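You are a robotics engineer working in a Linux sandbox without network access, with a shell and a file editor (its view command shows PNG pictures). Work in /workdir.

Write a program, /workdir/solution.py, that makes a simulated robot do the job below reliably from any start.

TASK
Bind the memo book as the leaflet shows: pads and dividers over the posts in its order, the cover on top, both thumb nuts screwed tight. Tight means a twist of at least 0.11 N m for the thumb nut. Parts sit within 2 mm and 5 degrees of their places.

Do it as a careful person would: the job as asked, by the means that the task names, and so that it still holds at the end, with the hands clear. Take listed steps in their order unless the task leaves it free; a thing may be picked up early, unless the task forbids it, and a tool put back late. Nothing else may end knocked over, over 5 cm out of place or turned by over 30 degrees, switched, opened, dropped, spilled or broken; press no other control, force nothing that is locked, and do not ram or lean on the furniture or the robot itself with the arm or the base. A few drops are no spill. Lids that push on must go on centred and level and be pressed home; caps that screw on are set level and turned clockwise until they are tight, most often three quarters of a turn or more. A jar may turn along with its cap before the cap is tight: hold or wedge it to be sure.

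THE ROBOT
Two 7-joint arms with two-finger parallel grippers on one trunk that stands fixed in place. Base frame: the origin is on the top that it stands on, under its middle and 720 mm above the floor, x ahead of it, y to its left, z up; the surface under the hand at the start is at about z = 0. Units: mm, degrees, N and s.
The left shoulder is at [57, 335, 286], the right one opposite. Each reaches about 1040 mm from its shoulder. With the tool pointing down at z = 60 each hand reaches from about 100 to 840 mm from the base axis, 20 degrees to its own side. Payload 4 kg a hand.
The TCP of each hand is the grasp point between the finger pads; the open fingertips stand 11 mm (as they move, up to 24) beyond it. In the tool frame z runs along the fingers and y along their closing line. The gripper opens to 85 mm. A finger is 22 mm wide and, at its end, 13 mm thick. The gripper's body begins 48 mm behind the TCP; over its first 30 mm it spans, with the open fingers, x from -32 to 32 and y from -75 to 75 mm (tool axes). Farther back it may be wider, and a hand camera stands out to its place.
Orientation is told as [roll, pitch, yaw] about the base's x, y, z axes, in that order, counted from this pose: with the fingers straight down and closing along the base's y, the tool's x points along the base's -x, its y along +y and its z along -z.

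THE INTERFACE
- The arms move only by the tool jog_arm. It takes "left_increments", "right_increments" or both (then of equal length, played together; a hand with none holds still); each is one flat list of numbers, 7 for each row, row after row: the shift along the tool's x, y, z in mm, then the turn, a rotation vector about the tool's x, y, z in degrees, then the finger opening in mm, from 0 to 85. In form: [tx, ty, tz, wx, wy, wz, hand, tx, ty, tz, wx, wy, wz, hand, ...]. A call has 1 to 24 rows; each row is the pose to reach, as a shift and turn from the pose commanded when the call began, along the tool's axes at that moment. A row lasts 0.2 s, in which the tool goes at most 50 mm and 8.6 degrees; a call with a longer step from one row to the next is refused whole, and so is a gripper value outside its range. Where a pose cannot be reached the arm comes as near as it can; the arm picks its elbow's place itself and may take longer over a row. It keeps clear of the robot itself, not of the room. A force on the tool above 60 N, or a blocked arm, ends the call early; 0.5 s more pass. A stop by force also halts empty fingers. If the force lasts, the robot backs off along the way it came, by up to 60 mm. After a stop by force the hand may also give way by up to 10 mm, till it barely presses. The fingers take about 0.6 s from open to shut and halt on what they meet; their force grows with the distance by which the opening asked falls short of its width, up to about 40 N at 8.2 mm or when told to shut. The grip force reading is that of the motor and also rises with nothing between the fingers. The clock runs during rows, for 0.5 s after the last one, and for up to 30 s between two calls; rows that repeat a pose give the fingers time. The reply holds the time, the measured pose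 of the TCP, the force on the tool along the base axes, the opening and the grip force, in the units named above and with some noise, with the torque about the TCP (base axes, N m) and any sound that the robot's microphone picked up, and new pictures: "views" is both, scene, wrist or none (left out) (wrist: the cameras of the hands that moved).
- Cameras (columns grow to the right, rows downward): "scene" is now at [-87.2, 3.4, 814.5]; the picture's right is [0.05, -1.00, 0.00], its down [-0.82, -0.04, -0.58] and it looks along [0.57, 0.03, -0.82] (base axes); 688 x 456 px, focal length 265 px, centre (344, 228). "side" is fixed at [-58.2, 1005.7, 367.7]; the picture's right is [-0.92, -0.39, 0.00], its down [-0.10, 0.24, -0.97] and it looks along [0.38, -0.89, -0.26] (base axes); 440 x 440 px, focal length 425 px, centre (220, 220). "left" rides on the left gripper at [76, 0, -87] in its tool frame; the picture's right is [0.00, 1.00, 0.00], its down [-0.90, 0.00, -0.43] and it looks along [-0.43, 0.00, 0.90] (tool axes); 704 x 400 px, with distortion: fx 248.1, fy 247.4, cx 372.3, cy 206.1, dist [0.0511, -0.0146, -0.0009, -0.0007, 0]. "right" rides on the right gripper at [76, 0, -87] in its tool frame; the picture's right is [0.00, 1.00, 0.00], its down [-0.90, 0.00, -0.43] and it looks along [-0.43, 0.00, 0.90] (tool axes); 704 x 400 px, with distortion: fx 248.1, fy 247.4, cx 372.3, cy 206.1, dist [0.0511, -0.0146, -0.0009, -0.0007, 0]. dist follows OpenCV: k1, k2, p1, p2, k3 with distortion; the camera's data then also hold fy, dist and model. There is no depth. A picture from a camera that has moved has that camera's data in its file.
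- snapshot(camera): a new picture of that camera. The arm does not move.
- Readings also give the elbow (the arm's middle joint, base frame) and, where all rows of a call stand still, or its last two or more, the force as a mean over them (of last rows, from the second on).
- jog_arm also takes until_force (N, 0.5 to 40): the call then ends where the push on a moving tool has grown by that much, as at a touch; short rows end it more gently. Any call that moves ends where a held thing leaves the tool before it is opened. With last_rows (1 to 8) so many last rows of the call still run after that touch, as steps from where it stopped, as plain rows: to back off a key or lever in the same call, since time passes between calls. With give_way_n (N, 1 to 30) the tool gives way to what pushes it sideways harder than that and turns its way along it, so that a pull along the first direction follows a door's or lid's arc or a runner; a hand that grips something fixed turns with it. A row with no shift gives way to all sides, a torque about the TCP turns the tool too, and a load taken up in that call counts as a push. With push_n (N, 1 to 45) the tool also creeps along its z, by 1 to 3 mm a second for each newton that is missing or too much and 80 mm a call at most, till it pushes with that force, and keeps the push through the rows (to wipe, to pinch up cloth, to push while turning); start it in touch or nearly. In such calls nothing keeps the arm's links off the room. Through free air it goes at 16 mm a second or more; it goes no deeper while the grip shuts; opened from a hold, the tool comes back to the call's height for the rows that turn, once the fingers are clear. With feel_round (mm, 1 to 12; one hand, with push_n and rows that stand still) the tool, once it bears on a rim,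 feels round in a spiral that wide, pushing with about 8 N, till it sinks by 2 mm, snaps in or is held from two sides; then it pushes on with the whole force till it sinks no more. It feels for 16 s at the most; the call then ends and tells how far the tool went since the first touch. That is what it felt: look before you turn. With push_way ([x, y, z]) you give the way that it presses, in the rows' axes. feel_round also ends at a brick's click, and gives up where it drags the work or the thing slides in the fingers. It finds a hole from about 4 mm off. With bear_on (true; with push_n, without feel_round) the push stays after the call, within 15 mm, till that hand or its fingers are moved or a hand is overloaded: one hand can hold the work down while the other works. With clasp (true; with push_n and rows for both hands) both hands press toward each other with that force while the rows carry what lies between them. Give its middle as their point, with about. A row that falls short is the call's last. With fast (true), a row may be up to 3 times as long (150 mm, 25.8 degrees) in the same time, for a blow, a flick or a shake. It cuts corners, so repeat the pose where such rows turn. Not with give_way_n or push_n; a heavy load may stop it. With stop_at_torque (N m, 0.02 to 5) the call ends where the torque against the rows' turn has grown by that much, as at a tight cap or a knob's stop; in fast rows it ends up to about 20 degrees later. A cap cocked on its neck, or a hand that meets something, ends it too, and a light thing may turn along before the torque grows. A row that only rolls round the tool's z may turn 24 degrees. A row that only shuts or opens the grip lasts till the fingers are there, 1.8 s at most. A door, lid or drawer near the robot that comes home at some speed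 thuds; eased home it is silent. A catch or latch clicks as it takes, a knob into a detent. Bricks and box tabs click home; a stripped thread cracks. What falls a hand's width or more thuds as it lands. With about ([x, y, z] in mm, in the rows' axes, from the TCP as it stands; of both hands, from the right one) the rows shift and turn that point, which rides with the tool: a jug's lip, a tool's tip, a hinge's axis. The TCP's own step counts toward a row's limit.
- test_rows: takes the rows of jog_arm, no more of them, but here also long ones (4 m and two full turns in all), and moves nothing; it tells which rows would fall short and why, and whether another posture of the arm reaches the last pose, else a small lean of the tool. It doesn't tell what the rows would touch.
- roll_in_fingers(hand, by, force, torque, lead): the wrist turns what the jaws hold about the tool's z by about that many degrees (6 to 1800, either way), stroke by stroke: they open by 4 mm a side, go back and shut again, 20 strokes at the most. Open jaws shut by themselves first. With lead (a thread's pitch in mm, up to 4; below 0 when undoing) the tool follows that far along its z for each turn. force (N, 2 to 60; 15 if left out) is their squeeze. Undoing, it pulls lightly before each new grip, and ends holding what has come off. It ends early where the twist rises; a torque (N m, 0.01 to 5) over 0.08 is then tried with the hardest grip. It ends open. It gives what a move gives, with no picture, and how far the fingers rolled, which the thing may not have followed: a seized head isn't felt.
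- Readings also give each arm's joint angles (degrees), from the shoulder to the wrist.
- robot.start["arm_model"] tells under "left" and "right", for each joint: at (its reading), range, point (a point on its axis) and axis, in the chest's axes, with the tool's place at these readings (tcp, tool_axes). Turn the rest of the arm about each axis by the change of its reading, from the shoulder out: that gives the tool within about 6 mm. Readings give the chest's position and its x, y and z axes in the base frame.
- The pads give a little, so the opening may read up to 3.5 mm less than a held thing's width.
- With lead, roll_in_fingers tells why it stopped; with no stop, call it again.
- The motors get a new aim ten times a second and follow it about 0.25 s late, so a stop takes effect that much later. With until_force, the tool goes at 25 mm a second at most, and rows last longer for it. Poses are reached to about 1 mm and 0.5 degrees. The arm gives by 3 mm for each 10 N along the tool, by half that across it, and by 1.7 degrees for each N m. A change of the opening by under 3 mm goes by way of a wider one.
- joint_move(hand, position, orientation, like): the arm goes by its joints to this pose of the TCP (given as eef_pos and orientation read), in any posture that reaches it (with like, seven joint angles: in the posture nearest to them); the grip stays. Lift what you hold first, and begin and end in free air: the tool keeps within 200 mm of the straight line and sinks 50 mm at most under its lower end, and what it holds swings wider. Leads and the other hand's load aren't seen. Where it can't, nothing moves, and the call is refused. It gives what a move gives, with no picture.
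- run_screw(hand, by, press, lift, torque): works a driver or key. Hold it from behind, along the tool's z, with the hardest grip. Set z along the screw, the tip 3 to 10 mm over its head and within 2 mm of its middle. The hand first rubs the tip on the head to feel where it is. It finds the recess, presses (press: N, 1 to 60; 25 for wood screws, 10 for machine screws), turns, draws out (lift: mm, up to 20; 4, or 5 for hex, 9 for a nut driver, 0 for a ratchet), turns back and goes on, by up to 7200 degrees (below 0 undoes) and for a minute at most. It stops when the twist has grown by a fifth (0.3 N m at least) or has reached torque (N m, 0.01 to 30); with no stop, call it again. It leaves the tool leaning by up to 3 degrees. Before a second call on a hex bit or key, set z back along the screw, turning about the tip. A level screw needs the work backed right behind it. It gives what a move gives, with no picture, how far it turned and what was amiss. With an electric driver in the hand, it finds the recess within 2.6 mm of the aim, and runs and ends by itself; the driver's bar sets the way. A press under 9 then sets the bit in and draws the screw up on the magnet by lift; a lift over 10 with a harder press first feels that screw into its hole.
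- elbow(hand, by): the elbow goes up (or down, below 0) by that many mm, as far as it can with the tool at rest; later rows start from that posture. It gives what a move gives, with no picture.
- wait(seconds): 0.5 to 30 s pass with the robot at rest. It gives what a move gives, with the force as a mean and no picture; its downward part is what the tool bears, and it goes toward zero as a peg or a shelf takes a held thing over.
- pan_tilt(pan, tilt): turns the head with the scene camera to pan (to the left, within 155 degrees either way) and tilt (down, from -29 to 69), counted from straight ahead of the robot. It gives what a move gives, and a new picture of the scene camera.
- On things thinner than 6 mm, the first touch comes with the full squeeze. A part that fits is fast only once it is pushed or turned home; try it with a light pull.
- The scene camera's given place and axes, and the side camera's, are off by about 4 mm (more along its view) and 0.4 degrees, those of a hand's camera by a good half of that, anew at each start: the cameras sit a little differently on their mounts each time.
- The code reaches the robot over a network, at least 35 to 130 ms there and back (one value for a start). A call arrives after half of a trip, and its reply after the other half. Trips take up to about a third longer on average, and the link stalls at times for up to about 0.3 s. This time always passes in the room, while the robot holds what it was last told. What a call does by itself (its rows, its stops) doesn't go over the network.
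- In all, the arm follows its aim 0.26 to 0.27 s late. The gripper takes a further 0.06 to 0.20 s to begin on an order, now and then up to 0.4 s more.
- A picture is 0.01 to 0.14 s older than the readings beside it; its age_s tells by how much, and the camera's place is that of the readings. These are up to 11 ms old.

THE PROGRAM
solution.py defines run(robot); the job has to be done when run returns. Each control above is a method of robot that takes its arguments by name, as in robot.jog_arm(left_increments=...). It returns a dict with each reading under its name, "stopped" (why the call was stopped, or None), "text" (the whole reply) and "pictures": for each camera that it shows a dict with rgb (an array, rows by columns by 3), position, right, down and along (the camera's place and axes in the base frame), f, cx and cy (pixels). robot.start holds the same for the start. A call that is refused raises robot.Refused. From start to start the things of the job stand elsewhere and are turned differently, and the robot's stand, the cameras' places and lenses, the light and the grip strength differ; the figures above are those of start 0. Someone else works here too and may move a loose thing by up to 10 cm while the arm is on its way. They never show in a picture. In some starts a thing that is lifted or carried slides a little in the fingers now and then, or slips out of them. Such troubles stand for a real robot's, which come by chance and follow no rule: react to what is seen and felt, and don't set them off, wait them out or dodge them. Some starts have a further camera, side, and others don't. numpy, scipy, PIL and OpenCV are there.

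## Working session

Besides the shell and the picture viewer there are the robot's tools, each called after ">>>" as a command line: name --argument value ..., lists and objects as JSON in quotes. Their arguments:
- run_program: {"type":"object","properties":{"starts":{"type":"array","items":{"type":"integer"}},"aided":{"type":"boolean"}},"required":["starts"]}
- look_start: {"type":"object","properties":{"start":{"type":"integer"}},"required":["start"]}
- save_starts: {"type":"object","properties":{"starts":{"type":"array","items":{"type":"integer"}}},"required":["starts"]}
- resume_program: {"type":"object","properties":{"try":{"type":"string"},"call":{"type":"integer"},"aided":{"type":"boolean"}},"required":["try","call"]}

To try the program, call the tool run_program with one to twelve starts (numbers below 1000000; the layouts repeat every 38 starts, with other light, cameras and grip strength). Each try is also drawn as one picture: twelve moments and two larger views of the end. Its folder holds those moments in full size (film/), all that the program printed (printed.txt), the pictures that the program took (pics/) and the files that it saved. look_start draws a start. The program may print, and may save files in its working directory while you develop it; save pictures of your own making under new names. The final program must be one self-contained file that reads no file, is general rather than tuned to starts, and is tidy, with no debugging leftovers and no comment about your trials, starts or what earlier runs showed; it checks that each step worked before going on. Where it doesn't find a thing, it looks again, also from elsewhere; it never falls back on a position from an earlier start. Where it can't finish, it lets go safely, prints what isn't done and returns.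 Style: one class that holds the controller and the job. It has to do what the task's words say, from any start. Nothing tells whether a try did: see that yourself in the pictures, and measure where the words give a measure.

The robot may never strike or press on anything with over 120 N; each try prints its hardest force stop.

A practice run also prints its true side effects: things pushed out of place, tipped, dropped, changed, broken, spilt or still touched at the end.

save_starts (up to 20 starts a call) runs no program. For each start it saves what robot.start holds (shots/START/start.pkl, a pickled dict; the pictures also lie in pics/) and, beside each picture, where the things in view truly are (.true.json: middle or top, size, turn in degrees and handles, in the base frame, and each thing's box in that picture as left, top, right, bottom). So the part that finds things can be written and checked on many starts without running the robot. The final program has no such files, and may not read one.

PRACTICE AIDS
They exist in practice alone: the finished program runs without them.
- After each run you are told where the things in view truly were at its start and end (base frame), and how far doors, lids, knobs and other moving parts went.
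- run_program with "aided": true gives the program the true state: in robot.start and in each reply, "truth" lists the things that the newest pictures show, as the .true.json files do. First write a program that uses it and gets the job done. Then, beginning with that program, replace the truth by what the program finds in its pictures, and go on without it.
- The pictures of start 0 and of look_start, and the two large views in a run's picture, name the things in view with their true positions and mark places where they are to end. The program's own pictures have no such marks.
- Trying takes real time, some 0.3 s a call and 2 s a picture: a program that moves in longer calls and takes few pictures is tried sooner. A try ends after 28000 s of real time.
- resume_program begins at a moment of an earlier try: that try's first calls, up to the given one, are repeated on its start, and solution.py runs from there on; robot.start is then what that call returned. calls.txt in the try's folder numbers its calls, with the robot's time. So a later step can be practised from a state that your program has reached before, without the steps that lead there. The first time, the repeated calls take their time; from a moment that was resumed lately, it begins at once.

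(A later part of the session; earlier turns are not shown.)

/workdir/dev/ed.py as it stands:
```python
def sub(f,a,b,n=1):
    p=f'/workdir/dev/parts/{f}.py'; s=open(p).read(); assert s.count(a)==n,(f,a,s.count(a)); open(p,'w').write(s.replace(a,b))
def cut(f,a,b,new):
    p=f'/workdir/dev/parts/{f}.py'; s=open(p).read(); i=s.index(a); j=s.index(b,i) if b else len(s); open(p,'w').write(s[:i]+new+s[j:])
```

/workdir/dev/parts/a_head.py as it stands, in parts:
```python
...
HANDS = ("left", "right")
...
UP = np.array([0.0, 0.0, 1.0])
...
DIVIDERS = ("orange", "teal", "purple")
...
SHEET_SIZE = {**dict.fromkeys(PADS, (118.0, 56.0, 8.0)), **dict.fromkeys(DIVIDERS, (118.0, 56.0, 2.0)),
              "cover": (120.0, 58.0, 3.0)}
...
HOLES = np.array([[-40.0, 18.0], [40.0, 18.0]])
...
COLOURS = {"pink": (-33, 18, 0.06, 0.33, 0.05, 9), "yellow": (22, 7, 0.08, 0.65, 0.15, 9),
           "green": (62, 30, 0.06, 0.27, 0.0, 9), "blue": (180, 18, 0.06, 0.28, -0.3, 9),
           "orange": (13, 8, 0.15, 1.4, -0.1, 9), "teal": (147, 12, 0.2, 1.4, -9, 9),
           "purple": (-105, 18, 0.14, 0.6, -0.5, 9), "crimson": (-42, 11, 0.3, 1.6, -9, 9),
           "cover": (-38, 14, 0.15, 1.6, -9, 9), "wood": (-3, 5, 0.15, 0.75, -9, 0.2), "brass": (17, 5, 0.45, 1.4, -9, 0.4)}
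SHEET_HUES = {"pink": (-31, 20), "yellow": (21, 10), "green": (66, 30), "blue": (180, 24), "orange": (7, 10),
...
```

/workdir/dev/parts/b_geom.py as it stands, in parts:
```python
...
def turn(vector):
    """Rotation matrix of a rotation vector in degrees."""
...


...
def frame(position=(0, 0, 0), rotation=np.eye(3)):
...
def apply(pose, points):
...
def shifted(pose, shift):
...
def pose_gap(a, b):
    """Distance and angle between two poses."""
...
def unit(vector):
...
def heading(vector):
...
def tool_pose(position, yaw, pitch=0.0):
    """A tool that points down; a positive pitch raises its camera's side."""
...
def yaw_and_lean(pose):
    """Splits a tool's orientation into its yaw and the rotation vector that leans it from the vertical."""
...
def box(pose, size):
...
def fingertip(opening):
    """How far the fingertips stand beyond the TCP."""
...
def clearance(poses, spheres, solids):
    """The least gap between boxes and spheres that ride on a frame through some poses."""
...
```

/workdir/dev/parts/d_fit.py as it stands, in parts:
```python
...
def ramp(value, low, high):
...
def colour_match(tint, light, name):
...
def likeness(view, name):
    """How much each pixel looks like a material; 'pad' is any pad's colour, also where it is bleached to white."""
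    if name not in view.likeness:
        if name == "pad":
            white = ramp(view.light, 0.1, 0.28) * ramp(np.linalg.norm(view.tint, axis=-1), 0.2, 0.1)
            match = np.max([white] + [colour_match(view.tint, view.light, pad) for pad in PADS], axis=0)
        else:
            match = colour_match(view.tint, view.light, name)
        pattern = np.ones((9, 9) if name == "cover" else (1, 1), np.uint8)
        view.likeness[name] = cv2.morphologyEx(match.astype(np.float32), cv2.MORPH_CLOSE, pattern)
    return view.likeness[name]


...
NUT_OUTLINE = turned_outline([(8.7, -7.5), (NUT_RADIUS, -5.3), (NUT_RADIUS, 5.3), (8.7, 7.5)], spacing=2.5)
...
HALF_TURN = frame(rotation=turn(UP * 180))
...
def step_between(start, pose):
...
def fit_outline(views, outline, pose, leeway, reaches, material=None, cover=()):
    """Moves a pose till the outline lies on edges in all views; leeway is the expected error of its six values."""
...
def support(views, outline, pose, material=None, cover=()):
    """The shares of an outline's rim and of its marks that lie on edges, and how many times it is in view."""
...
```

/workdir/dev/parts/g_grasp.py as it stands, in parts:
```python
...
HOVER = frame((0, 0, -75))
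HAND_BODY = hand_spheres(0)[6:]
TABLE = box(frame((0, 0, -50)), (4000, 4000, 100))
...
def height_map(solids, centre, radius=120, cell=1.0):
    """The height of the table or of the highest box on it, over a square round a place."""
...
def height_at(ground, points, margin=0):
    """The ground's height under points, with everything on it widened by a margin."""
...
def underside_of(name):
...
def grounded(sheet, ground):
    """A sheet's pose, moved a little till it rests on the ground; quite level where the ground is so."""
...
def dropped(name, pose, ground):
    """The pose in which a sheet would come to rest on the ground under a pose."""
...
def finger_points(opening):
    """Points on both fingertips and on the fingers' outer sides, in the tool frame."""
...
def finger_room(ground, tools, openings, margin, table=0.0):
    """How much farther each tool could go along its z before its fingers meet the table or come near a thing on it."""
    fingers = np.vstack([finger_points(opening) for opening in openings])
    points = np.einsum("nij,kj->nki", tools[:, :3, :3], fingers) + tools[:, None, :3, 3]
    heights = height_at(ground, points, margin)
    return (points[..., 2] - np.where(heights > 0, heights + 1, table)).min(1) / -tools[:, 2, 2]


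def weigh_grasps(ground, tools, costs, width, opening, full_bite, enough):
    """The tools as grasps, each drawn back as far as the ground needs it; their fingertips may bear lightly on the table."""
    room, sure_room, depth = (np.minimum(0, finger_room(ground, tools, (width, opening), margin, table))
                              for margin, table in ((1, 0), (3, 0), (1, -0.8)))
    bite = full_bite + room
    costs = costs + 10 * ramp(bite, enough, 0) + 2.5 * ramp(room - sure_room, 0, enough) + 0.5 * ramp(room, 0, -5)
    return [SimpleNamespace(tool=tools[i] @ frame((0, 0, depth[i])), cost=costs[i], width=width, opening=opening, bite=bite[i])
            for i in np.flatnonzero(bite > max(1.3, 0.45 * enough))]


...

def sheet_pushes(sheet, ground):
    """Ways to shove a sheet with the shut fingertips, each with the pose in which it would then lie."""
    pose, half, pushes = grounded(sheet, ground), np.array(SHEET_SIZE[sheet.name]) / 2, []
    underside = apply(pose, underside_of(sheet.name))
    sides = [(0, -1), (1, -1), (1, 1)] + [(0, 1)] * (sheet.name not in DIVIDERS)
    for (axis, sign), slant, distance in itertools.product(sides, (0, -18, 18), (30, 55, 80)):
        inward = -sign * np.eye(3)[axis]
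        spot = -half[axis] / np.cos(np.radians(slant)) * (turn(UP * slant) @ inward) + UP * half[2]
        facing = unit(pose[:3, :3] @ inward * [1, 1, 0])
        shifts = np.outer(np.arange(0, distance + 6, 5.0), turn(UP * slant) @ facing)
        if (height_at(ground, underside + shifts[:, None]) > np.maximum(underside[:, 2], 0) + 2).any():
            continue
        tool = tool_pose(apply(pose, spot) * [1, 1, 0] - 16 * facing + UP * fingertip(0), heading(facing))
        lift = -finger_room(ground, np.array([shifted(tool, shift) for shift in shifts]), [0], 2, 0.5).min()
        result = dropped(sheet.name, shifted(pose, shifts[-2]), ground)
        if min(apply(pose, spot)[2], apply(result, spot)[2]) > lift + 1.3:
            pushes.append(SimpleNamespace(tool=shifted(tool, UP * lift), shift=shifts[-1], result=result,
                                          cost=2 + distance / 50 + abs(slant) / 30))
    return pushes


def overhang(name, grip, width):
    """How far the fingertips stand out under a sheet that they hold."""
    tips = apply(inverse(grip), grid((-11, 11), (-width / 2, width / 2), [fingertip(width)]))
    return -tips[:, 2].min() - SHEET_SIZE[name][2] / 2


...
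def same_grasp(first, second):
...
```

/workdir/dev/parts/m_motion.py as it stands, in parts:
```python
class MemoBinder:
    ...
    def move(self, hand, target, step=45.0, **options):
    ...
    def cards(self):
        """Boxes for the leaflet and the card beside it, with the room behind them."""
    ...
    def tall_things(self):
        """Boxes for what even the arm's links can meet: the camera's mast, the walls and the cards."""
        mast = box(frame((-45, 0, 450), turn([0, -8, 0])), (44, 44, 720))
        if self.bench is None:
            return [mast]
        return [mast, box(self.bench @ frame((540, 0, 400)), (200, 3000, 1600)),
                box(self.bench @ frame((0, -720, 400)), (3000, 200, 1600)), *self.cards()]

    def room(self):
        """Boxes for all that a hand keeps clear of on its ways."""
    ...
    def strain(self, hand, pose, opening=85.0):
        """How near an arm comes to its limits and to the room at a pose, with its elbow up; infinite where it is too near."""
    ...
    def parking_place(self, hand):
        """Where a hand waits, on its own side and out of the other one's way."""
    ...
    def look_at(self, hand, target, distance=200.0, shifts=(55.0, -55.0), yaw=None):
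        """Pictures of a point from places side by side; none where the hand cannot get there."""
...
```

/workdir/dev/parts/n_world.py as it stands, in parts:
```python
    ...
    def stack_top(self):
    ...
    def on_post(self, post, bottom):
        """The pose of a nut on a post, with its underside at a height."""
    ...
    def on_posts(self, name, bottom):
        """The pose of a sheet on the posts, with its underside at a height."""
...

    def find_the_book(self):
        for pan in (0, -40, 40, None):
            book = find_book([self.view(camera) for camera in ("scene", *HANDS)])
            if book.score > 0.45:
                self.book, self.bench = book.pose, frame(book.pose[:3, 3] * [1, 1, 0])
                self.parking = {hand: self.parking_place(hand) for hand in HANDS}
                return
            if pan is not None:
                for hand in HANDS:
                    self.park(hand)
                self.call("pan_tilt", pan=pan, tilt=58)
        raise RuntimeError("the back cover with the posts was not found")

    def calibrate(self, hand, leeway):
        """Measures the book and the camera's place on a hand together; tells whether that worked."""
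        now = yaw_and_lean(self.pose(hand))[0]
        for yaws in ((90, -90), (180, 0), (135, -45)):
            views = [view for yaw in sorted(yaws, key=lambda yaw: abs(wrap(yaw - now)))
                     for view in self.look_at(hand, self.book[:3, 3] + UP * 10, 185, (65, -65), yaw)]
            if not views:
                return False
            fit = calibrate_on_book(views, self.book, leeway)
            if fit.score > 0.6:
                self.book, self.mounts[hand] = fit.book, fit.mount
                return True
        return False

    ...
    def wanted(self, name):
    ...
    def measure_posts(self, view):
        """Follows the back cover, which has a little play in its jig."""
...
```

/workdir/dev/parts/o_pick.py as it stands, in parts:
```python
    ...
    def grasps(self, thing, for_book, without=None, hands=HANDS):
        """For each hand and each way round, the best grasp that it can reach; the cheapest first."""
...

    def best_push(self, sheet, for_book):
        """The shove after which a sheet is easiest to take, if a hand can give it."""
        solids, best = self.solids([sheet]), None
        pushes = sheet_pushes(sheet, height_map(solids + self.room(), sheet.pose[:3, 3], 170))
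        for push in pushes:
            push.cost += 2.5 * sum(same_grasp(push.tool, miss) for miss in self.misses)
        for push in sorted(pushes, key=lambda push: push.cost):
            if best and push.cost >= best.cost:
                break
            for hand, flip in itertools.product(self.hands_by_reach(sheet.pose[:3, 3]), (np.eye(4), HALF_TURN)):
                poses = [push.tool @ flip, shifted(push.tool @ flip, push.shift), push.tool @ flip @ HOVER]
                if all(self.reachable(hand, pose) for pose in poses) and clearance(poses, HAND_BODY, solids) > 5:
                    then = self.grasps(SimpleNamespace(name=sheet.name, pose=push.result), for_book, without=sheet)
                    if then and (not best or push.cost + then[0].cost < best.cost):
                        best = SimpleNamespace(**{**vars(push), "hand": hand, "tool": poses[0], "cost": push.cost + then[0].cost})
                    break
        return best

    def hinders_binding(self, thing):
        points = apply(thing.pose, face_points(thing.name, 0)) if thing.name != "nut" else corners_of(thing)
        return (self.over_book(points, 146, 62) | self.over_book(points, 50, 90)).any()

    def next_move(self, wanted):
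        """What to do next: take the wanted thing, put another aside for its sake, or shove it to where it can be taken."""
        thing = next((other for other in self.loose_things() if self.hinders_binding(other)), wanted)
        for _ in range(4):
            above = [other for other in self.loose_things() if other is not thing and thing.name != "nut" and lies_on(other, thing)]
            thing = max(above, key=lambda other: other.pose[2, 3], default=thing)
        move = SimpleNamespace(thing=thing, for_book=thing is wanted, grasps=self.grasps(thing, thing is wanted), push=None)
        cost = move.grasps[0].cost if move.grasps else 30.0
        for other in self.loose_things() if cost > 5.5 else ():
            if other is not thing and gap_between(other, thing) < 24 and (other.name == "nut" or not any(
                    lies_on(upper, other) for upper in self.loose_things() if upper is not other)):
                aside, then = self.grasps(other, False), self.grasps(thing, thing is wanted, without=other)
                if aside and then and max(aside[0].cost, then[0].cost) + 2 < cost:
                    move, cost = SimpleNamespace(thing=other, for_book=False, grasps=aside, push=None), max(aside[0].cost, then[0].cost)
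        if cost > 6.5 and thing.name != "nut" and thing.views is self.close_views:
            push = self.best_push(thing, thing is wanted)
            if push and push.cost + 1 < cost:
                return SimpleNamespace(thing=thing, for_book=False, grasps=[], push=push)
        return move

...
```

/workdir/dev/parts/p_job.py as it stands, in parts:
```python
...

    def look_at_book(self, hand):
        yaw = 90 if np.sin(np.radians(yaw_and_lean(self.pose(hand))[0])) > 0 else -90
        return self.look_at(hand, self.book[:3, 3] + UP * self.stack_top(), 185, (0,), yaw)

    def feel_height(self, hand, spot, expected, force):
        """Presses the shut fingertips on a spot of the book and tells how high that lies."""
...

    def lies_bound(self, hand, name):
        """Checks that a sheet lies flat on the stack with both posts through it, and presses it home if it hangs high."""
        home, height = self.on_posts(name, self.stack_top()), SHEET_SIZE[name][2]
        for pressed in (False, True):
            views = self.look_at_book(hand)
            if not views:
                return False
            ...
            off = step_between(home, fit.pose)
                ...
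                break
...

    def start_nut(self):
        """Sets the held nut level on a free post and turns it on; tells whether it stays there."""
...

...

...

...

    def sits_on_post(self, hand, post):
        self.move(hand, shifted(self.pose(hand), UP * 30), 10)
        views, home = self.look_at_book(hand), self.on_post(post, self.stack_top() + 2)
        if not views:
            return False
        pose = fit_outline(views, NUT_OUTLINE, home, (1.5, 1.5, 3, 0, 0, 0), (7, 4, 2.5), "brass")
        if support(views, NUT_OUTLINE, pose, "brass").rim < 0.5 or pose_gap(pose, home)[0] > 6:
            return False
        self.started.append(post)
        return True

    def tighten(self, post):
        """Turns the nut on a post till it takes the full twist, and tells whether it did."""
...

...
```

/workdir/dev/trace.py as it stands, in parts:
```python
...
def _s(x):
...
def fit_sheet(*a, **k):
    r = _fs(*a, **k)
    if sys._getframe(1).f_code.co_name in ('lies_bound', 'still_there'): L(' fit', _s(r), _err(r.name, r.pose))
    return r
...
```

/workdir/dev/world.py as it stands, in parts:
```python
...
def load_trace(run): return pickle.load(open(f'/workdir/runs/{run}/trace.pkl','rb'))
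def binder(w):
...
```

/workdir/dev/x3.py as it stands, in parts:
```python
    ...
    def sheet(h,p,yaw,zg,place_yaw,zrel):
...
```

View /workdir/v/pic.png

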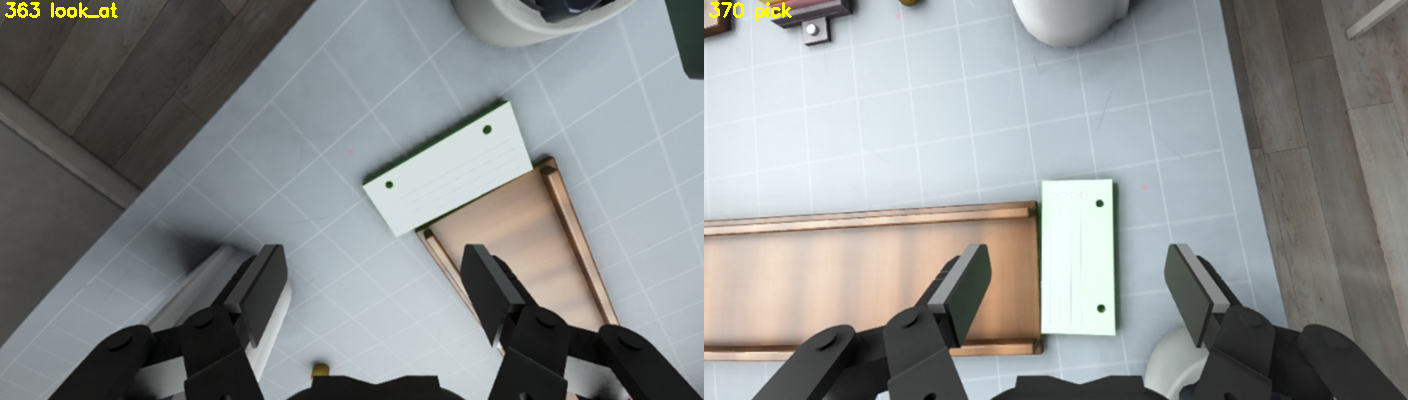

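```bash
cd /workdir; python - <<'E'
exec(open('/workdir/dev/ed.py').read())
sub('a_head','''           "orange": (13, 8, 0.15, 1.4, -0.1, 9), "teal": (147, 12, 0.2, 1.4, -9, 9),
           "purple": (-105, 18, 0.14, 0.6, -0.5, 9), "crimson": (-42, 11, 0.3, 1.6, -9, 9),
           "cover": (-38, 14, 0.15, 1.6, -9, 9), "wood"''','''           "orange": (13, 8, 0.15, 1.4, -0.1, 9), "deep orange": (4, 11, 0.55, 1.4, 0.08, 9), "teal": (147, 12, 0.13, 1.4, -9, 9),
           "purple": (-105, 18, 0.14, 0.6, -0.5, 9), "crimson": (-42, 11, 0.3, 1.6, -9, 9),
           "cover": (-36, 18, 0.15, 1.6, -9, 9), "wood"''')
sub('d_fit','''            white = ramp(view.light, 0.1, 0.28) * ramp(np.linalg.norm(view.tint, axis=-1), 0.2, 0.1)
''','''            white = np.maximum(ramp(view.light, 0.1, 0.28), ramp(view.light, 0.08, 0.17) * ramp(view.image.max(-1), 200, 228))
            white *= ramp(np.linalg.norm(view.tint, axis=-1), 0.2, 0.1)
''')
sub('d_fit','''            match = colour_match(view.tint, view.light, name)
''','''            match = np.max([colour_match(view.tint, view.light, shade) for shade in COLOURS if shade.endswith(name)], axis=0)
''')
sub('m_motion','''the camera's mast, the walls and the cards."""''','''the camera's mast, the walls, the window sill and the cards."""''')
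sub('m_motion','''box(self.bench @ frame((540, 0, 400)), (200, 3000, 1600)),
''','''box(self.bench @ frame((550, 0, 400)), (200, 3000, 1600)), box(self.bench @ frame((500, 0, 195)), (200, 3000, 36)),
''')
sub('n_world','''                self.book, self.bench = book.pose, frame(book.pose[:3, 3] * [1, 1, 0])
                self.parking = {hand: self.parking_place(hand) for hand in HANDS}
                return
''','''                return self.place_book(book.pose)
''')
sub('n_world','''    def find_the_book(self):''','''    def place_book(self, pose):
        """The jig is fixed to the bench, so the book's place tells where the bench and the room round it are."""
        self.book, self.bench = pose, frame(pose[:3, 3] * [1, 1, 0])
        self.parking = {hand: self.parking_place(hand) for hand in HANDS}

    def find_the_book(self):''')
sub('n_world','''                self.book, self.mounts[hand] = fit.book, fit.mount
''','''                self.place_book(fit.book)
                self.mounts[hand] = fit.mount
''')
sub('g_grasp','np.where(heights > 0, heights + 1, table)','np.where(heights > 0, heights + 0.4, table)')
sub('g_grasp','np.flatnonzero(bite > max(1.3, 0.45 * enough))','np.flatnonzero(bite > max(1.3, enough - 6))')
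cut('g_grasp','def sheet_pushes','def overhang','''def pushing_tools(spot, facing, shifts, ground, highest):
    """Poses, upright or leaning and with their costs, from which the shut fingertips can sweep low over a spot."""
    tools = []
    for ahead, aside in ((0, 0), (0, 25), (0, -25), (25, 0), (25, 25), (25, -25)):
        rotation = turn(ahead * np.cross(UP, facing) + aside * facing) @ tool_pose(spot, heading(facing))[:3, :3]
        tool = frame(spot - (16 + ahead / 6) * facing, rotation) @ frame((0, 0, -fingertip(0)))
        tool = shifted(tool, UP * rotation[2, 2] * finger_room(ground, np.array([shifted(tool, shift) for shift in shifts]), [0], 2, 0.5).min())
        if apply(tool, finger_points(0))[:, 2].min() < highest:
            tools.append((np.hypot(ahead, aside) / 30, tool))
    return tools


def sheet_pushes(sheet, ground):
    """Ways to shove a sheet with the shut fingertips, each with the pose in which it would then lie."""
    pose, half, pushes = grounded(sheet, ground), np.array(SHEET_SIZE[sheet.name]) / 2, []
    underside = apply(pose, underside_of(sheet.name))
    sides = [(0, -1), (1, -1), (1, 1)] + [(0, 1)] * (sheet.name not in DIVIDERS)
    for (axis, sign), slant, distance in itertools.product(sides, (0, -18, 18), (30, 55, 80)):
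        inward = -sign * np.eye(3)[axis]
        spot = -half[axis] / np.cos(np.radians(slant)) * (turn(UP * slant) @ inward) + UP * half[2]
        facing = unit(pose[:3, :3] @ inward * [1, 1, 0])
        shifts = np.outer(np.arange(0, distance + 6, 5.0), turn(UP * slant) @ facing)
        if (height_at(ground, underside + shifts[:, None]) <= np.maximum(underside[:, 2], 0) + 2).all():
            result = dropped(sheet.name, shifted(pose, shifts[-2]), ground)
            tools = pushing_tools(apply(pose, spot) * [1, 1, 0], facing, shifts, ground, min(apply(pose, spot)[2], apply(result, spot)[2]) - 1.3)
            pushes.append(SimpleNamespace(tools=tools, shift=shifts[-1], result=result, cost=2 + distance / 50 + abs(slant) / 30))
    return pushes


''')
cut('o_pick','    def best_push','    def hinders_binding','''    def strain_of_push(self, hand, tool, shift, solids):
        low = [tool, shifted(tool, shift)]
        if clearance(low, HAND_BODY, [TABLE, *solids]) < 5:
            return np.inf
        return max(self.strain(hand, tool @ HOVER), *(self.strain(hand, pose, 0) for pose in low))

    def best_push(self, sheet, for_book):
        """The shove after which a sheet is easiest to take, if a hand can give it."""
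        solids, best = self.solids([sheet]), SimpleNamespace(cost=np.inf)
        for push in sorted(sheet_pushes(sheet, height_map(solids + self.room(), sheet.pose[:3, 3], 170)), key=lambda push: push.cost):
            ways = [(push.cost + extra + 2.5 * sum(same_grasp(tool, miss) for miss in self.misses) + 0.3 * (hand != self.active)
                     + self.strain_of_push(hand, tool @ flip, push.shift, solids), hand, tool @ flip)
                    for (extra, tool), hand, flip in itertools.product(push.tools, HANDS, (np.eye(4), HALF_TURN)) if push.cost < best.cost]
            cost, hand, tool = min(ways, key=lambda way: way[0], default=(np.inf, None, None))
            then = self.grasps(SimpleNamespace(name=sheet.name, pose=push.result), for_book, without=sheet) if cost < best.cost else []
            if then and cost + then[0].cost < best.cost:
                best = SimpleNamespace(hand=hand, tool=tool, shift=push.shift, result=push.result, cost=cost + then[0].cost)
        return best

''')
sub('o_pick','if push and push.cost + 1 < cost:','if push.cost + 1 < cost:')
sub('p_job','''    def look_at_book(self, hand):
        yaw = 90 if np.sin(np.radians(yaw_and_lean(self.pose(hand))[0])) > 0 else -90
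        return self.look_at(hand, self.book[:3, 3] + UP * self.stack_top(), 185, (0,), yaw)
''','''    def looks_at_book(self, hand):
        """Yields pictures of the book, from another side each time."""
        yaw = 90 if np.sin(np.radians(yaw_and_lean(self.pose(hand))[0])) > 0 else -90
        for turned, distance in ((0, 185), (90, 200), (-90, 230)):
            yield from self.look_at(hand, self.book[:3, 3] + UP * self.stack_top(), distance, (0,), yaw + turned)
''')
cut('p_job','    def lies_bound','    def start_nut','''    def seen_on_posts(self, hand, name):
        """A picture that shows a sheet with both posts through it, and how far it is from its place then."""
        home = self.on_posts(name, self.stack_top())
        for view in self.looks_at_book(hand):
            fit = fit_sheet([view], name, [shifted(home, UP * z) for z in (0, 6, 14)], (), (2, 2, 5, 4, 4, 2), (9, 5, 2.5, 2.5))
            off = step_between(home, fit.pose)
            if fit.score > 0.45 and np.linalg.norm(off[:2]) < 3.5 and abs(off[5]) < 4:
                return SimpleNamespace(view=view, flat=off[2] < 2 and np.linalg.norm(off[3:5]) < 3)
        return None

    def lies_bound(self, hand, name):
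        """Checks that a sheet lies flat on the stack with both posts through it, and presses it home if it hangs high."""
        seen, top = self.seen_on_posts(hand, name), self.stack_top() + SHEET_SIZE[name][2]
        if seen and not seen.flat:
            seen = self.feel_height(hand, (0, HOLES[0, 1] - 4), top, 10) < top + 2 and self.seen_on_posts(hand, name)
        if seen:
            self.bound.append(name)
            self.measure_posts(seen.view)
        return bool(seen)

''')
cut('p_job','    def sits_on_post','    def tighten','''    def sits_on_post(self, hand, post):
        self.move(hand, shifted(self.pose(hand), UP * 30), 10)
        home = self.on_post(post, self.stack_top() + 2)
        for view in self.looks_at_book(hand):
            pose = fit_outline([view], NUT_OUTLINE, home, (1.5, 1.5, 3, 0, 0, 0), (7, 4, 2.5), "brass")
            if support([view], NUT_OUTLINE, pose, "brass").rim > 0.5 and pose_gap(pose, home)[0] < 6:
                self.started.append(post)
                return True
        return False

''')
E
sed -i "s/in ('lies_bound', 'still_there')/in ('seen_on_posts', 'still_there')/" dev/trace.py
cat > dev/t23.py <<'E'
exec(open('/workdir/dev/world.py').read())
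for arg in sys.argv[1:]:
    run,t=arg.split(':'); views,worlds=load_trace(run); w=min(worlds,key=lambda w:abs(w['t']-float(t)))
    b=binder(w); b.place_book(b.book); b.misses=[]; t0=time.time(); m=b.next_move(b.wanted(w['wanted']))
    print(f"{run} {w['t']:.0f} {time.time()-t0:.1f}s",_s(m)[5:])
    print('   ',[_s(g) for g in b.grasps(b.wanted(w['wanted']),True)][:2])
E
python dev/t23.py 015_start127:362.7 015_start43:491.3 015_start41:635
```

```text
015_start127 363 12.5s green(84.0,-111.5,4.1 y82 t0.5) s0.86 book=False [] push[l<127.6,-117.8,30.9 y172 t0> c6.4 by[-35.   5.   0.] to(54.3,-107.1,4.0 y82 t0.0)]]
    ['grasp[l<81.6,-115.5,24.5 y81 t11> c11.1 u-4 p10 r-5 o69 b2.2]', 'grasp[l<77.1,-158.8,27.7 y-98 t10> c21.3 u-48 p-10 r0 o63 b1.6]']
015_start43 491 0.7s cover(665.7,325.2,5.7 y-134 t3.9) s0.91 book=True [] ]
    []
015_start41 635 1.9s cover(623.4,-29.3,5.1 y74 t4.8) s0.94 book=False [] push[l<594.2,-93.8,28.9 y74 t35> c17.4 by[17. 58.  0.] to(639.0,23.5,1.5 y74 t0.0)]]
    []
```

```bash
cd /workdir && wc -l dev/parts/*.py && cat dev/parts/a_head.py dev/parts/b_geom.py
```

```text
    42 dev/parts/a_head.py
   178 dev/parts/b_geom.py
    38 dev/parts/c_cam.py
   239 dev/parts/d_fit.py
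   304 dev/parts/e_find.py
    66 dev/parts/f_leaflet.py
   228 dev/parts/g_grasp.py
   296 dev/parts/m_motion.py
   176 dev/parts/n_world.py
   276 dev/parts/o_pick.py
   194 dev/parts/p_job.py
  2037 total
"""Binds the memo book: threads the pages over the posts in the leaflet's order and screws both nuts tight.

Units are mm, degrees and N. A pose is a 4 x 4 matrix in the base frame. A sheet's frame lies in its middle, with x
along its length, y toward its holes and z out of its face; the book's frame is that of the back cover's face.
"""
import itertools
from types import SimpleNamespace

import cv2
import numpy as np
from scipy import ndimage
from scipy.optimize import least_squares, linear_sum_assignment, linprog
from scipy.spatial.transform import Rotation

HANDS = ("left", "right")
SIDE, OTHER = {"left": 1, "right": -1}, {"left": "right", "right": "left"}
UP = np.array([0.0, 0.0, 1.0])
TOOL_DOWN = np.diag([-1.0, 1.0, -1.0])

PADS = ("pink", "yellow", "green", "blue")
DIVIDERS = ("orange", "teal", "purple")
PAGES = PADS + DIVIDERS
SHEET_SIZE = {**dict.fromkeys(PADS, (118.0, 56.0, 8.0)), **dict.fromkeys(DIVIDERS, (118.0, 56.0, 2.0)),
              "cover": (120.0, 58.0, 3.0)}
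TAB_PLACE = {"orange": 18.0, "teal": 0.0, "purple": -18.0}
HOLES = np.array([[-40.0, 18.0], [40.0, 18.0]])
HOLE_RADIUS = 3.5
BOOK_FACE, POST_TOP, POST_RADIUS, TIP_RADIUS = 8.0, 57.0, 2.5, 1.5
REST_SIZE, NUT_BOARD_SIZE = (330.0, 120.0, 6.0), (110.0, 40.0, 8.0)
NUT_RADIUS, NUT_HEIGHT, THREAD_PITCH = 10.3, 15.0, 0.8
TIGHTEN_TO = 0.16

# Against the table's grey: hue, its spread, weakest and strongest tint, darkest and lightest brightness.
COLOURS = {"pink": (-33, 18, 0.06, 0.33, 0.05, 9), "yellow": (22, 7, 0.08, 0.65, 0.15, 9),
           "green": (62, 30, 0.06, 0.27, 0.0, 9), "blue": (180, 18, 0.06, 0.28, -0.3, 9),
           "orange": (13, 8, 0.15, 1.4, -0.1, 9), "deep orange": (4, 11, 0.55, 1.4, 0.08, 9), "teal": (147, 12, 0.13, 1.4, -9, 9),
           "purple": (-105, 18, 0.14, 0.6, -0.5, 9), "crimson": (-42, 11, 0.3, 1.6, -9, 9),
           "cover": (-36, 18, 0.15, 1.6, -9, 9), "wood": (-3, 5, 0.15, 0.75, -9, 0.2), "brass": (17, 5, 0.45, 1.4, -9, 0.4)}
SHEET_HUES = {"pink": (-31, 20), "yellow": (21, 10), "green": (66, 30), "blue": (180, 24), "orange": (7, 10),
              "teal": (147, 15), "purple": (-105, 25), "cover": (-38, 25)}
PRINTED_HUES = {"pink": (-48, 12), "yellow": (22, 7), "green": (87, 18), "blue": (-178, 11), "orange": (1, 7),
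                "teal": (150, 11), "purple": (-121, 15)}

# ---------------------------------------------------------------------------------------------------------- poses

def turn(vector):
    """Rotation matrix of a rotation vector in degrees."""
    return cv2.Rodrigues(np.radians(np.asarray(vector, float)))[0]


def turn_vector(rotation):
    return Rotation.from_matrix(rotation).as_rotvec(degrees=True)


def frame(position=(0, 0, 0), rotation=np.eye(3)):
    pose = np.eye(4)
    pose[:3, :3], pose[:3, 3] = rotation, position
    return pose


def inverse(pose):
    return frame(-pose[:3, :3].T @ pose[:3, 3], pose[:3, :3].T)


def apply(pose, points):
    return np.asarray(points, float) @ pose[:3, :3].T + pose[:3, 3]


def shifted(pose, shift):
    return frame(pose[:3, 3] + shift, pose[:3, :3])


def step_pose(step):
    """Pose of a shift followed by a rotation vector."""
    return frame(step[:3], turn(step[3:6]))


def pose_gap(a, b):
    """Distance and angle between two poses."""
    return np.linalg.norm(a[:3, 3] - b[:3, 3]), np.linalg.norm(turn_vector(a[:3, :3].T @ b[:3, :3]))


def unit(vector):
    return vector / np.maximum(np.linalg.norm(vector, axis=-1, keepdims=True), 1e-9)


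def wrap(angle):
    return (angle + 180) % 360 - 180


def heading(vector):
    return np.degrees(np.arctan2(vector[1], vector[0]))


def tilt_of(axis):
    return np.degrees(np.arccos(np.clip(abs(axis[2]), 0, 1)))


def tool_pose(position, yaw, pitch=0.0):
    """A tool that points down; a positive pitch raises its camera's side."""
    return frame(position, turn(UP * yaw) @ TOOL_DOWN @ turn([0, pitch, 0]))


def yaw_and_lean(pose):
    """Splits a tool's orientation into its yaw and the rotation vector that leans it from the vertical."""
    axis = np.cross(-UP, pose[:3, 2])
    lean = unit(axis) * np.degrees(np.arctan2(np.linalg.norm(axis), -pose[2, 2]))
    return heading((turn(-lean) @ pose[:3, :3] @ TOOL_DOWN)[:, 0]), lean


def line(start, end, step=45.0, turn_step=8.0):
    """Poses along the straight way from one pose to another, without the first."""
    distance, angle = pose_gap(start, end)
    count = max(1, int(np.ceil(max(distance / step, angle / turn_step))))
    change = turn_vector(start[:3, :3].T @ end[:3, :3])
    return [frame(start[:3, 3] + (end[:3, 3] - start[:3, 3]) * u, start[:3, :3] @ turn(change * u))
            for u in np.arange(1, count + 1) / count]


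def grid(*axes):
    return np.array(list(itertools.product(*axes)), float)


def box(pose, size):
    return pose, np.asarray(size, float) / 2


def box_distance(points, solid):
    """Signed distance of points from a box."""
    pose, half = solid
    beyond = np.abs((points - pose[:3, 3]) @ pose[:3, :3]) - half
    return np.linalg.norm(np.maximum(beyond, 0), axis=-1) + np.minimum(beyond.max(-1), 0)


# -------------------------------------------------------------------------------------------------- arm and hand

def arm_state(model, joints):
    """Tool pose, joint places and joint axes in the base frame."""
    pose, places, axes = model.chest, [], []
    for point, axis, angle in zip(model.points, model.axes, joints - model.at):
        places.append(pose[:3, :3] @ point + pose[:3, 3])
        axes.append(pose[:3, :3] @ axis)
        rotation = turn(axis * angle)
        pose = pose @ frame(point - rotation @ point, rotation)
    return pose @ model.tool, np.array(places), np.array(axes)


def follow(model, joints, target, rounds=2):
    """Joint angles after the smallest joint motion toward a pose, as the arm's controller makes it."""
    for _ in range(rounds):
        pose, places, axes = arm_state(model, joints)
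        jacobian = np.vstack([np.cross(axes, pose[:3, 3] - places).T / 1000, axes.T])
        error = np.r_[(target[:3, 3] - pose[:3, 3]) / 1000, cv2.Rodrigues(target[:3, :3] @ pose[:3, :3].T)[0][:, 0]]
        change = np.degrees(jacobian.T @ np.linalg.solve(jacobian @ jacobian.T + 1e-5 * np.eye(6), error))
        joints = joints + change * min(1.0, 25 / max(np.abs(change).max(), 1e-9))
    return joints


def wrist_reach(model, tool):
    return np.linalg.norm(tool[:3, 3] - tool[:3, 2] * model.hand_length - model.shoulder)


def within_reach(model, tool):
    return 245 < wrist_reach(model, tool) < model.upper_arm + model.forearm - 8


def upright_posture(model, target):
    """Joint angles that reach a pose with the elbow up, or None where the wrist is out of reach."""
    if not within_reach(model, target):
        return None
    wrist = apply(target, [0, 0, -model.hand_length]) - model.shoulder
    reach, upper, fore = np.linalg.norm(wrist), model.upper_arm, model.forearm
    bend = np.degrees(np.arccos((reach ** 2 - upper ** 2 - fore ** 2) / (2 * upper * fore)))
    rise = np.degrees(np.arcsin(wrist[2] / reach) + np.arccos((upper ** 2 + reach ** 2 - fore ** 2) / (2 * upper * reach)))
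    signs = np.sign(model.axes[[0, 6], 2]) * -1
    joints = np.array([-heading(wrist) * signs[0], 90 - rise, 0, bend, 0, 90 + rise - bend,
                       wrap(180 - yaw_and_lean(target)[0] + heading(wrist)) * signs[1]])
    joints = follow(model, joints, target, 8)
    joints[6] = wrap(joints[6])
    return joints if pose_gap(arm_state(model, joints)[0], target)[0] < 2 else None


def joint_room(model, joints):
    """Degrees left to the nearest joint limit."""
    return min((joints - model.limits[:, 0]).min(), (model.limits[:, 1] - joints).min())


def fingertip(opening):
    """How far the fingertips stand beyond the TCP."""
    return float(np.interp(opening, [0, 21, 40, 56, 62, 66.5, 70, 78, 85],
                           [24.5, 24.1, 22.4, 19.7, 18.4, 17.3, 16.2, 13.7, 11.0]))


def hand_spheres(opening):
    """Spheres (x, y, z, radius in the tool frame) that cover the hand and the wrist."""
    half, tip = opening / 2, fingertip(opening)
    pair = [(0, half + 5, tip - 11, 12), (0, half + 12, tip - 36, 16), (0, half + 18, tip - 60, 18), (0, 40, -80, 26)]
    return np.array([(x, y * sign, z, r) for x, y, z, r in pair for sign in (-1, 1)]
                    + [(0, 0, -85, 42), (0, 0, -135, 42), (0, 0, -190, 46), (0, 0, -250, 50), (0, 0, -310, 55),
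                       (80, 0, -100, 32), (50, -25, -170, 28), (50, 25, -170, 28)], float)


OPEN_HAND, LINK_SPHERES = hand_spheres(85), 9


def arm_spheres(model, joints):
    """Spheres that cover an arm in the base frame: first those of its links, then those of its open hand."""
    tool, places, _ = arm_state(model, joints)
    links = np.vstack([np.linspace(places[1], places[3], 6), np.linspace(places[3], places[5], 5)[1:-1]])
    return np.vstack([np.c_[links, np.full(LINK_SPHERES, 58.0)], np.c_[apply(tool, OPEN_HAND[:, :3]), OPEN_HAND[:, 3]]])


def sphere_gap(first, second):
    return (np.linalg.norm(first[:, None, :3] - second[:, :3], axis=-1) - first[:, None, 3] - second[:, 3]).min()


def clearance(poses, spheres, solids):
    """The least gap between boxes and spheres that ride on a frame through some poses."""
    centres = np.array([apply(pose, spheres[:, :3]) for pose in poses])
    return min((box_distance(centres, solid) - spheres[:, 3]).min() for solid in solids)
```

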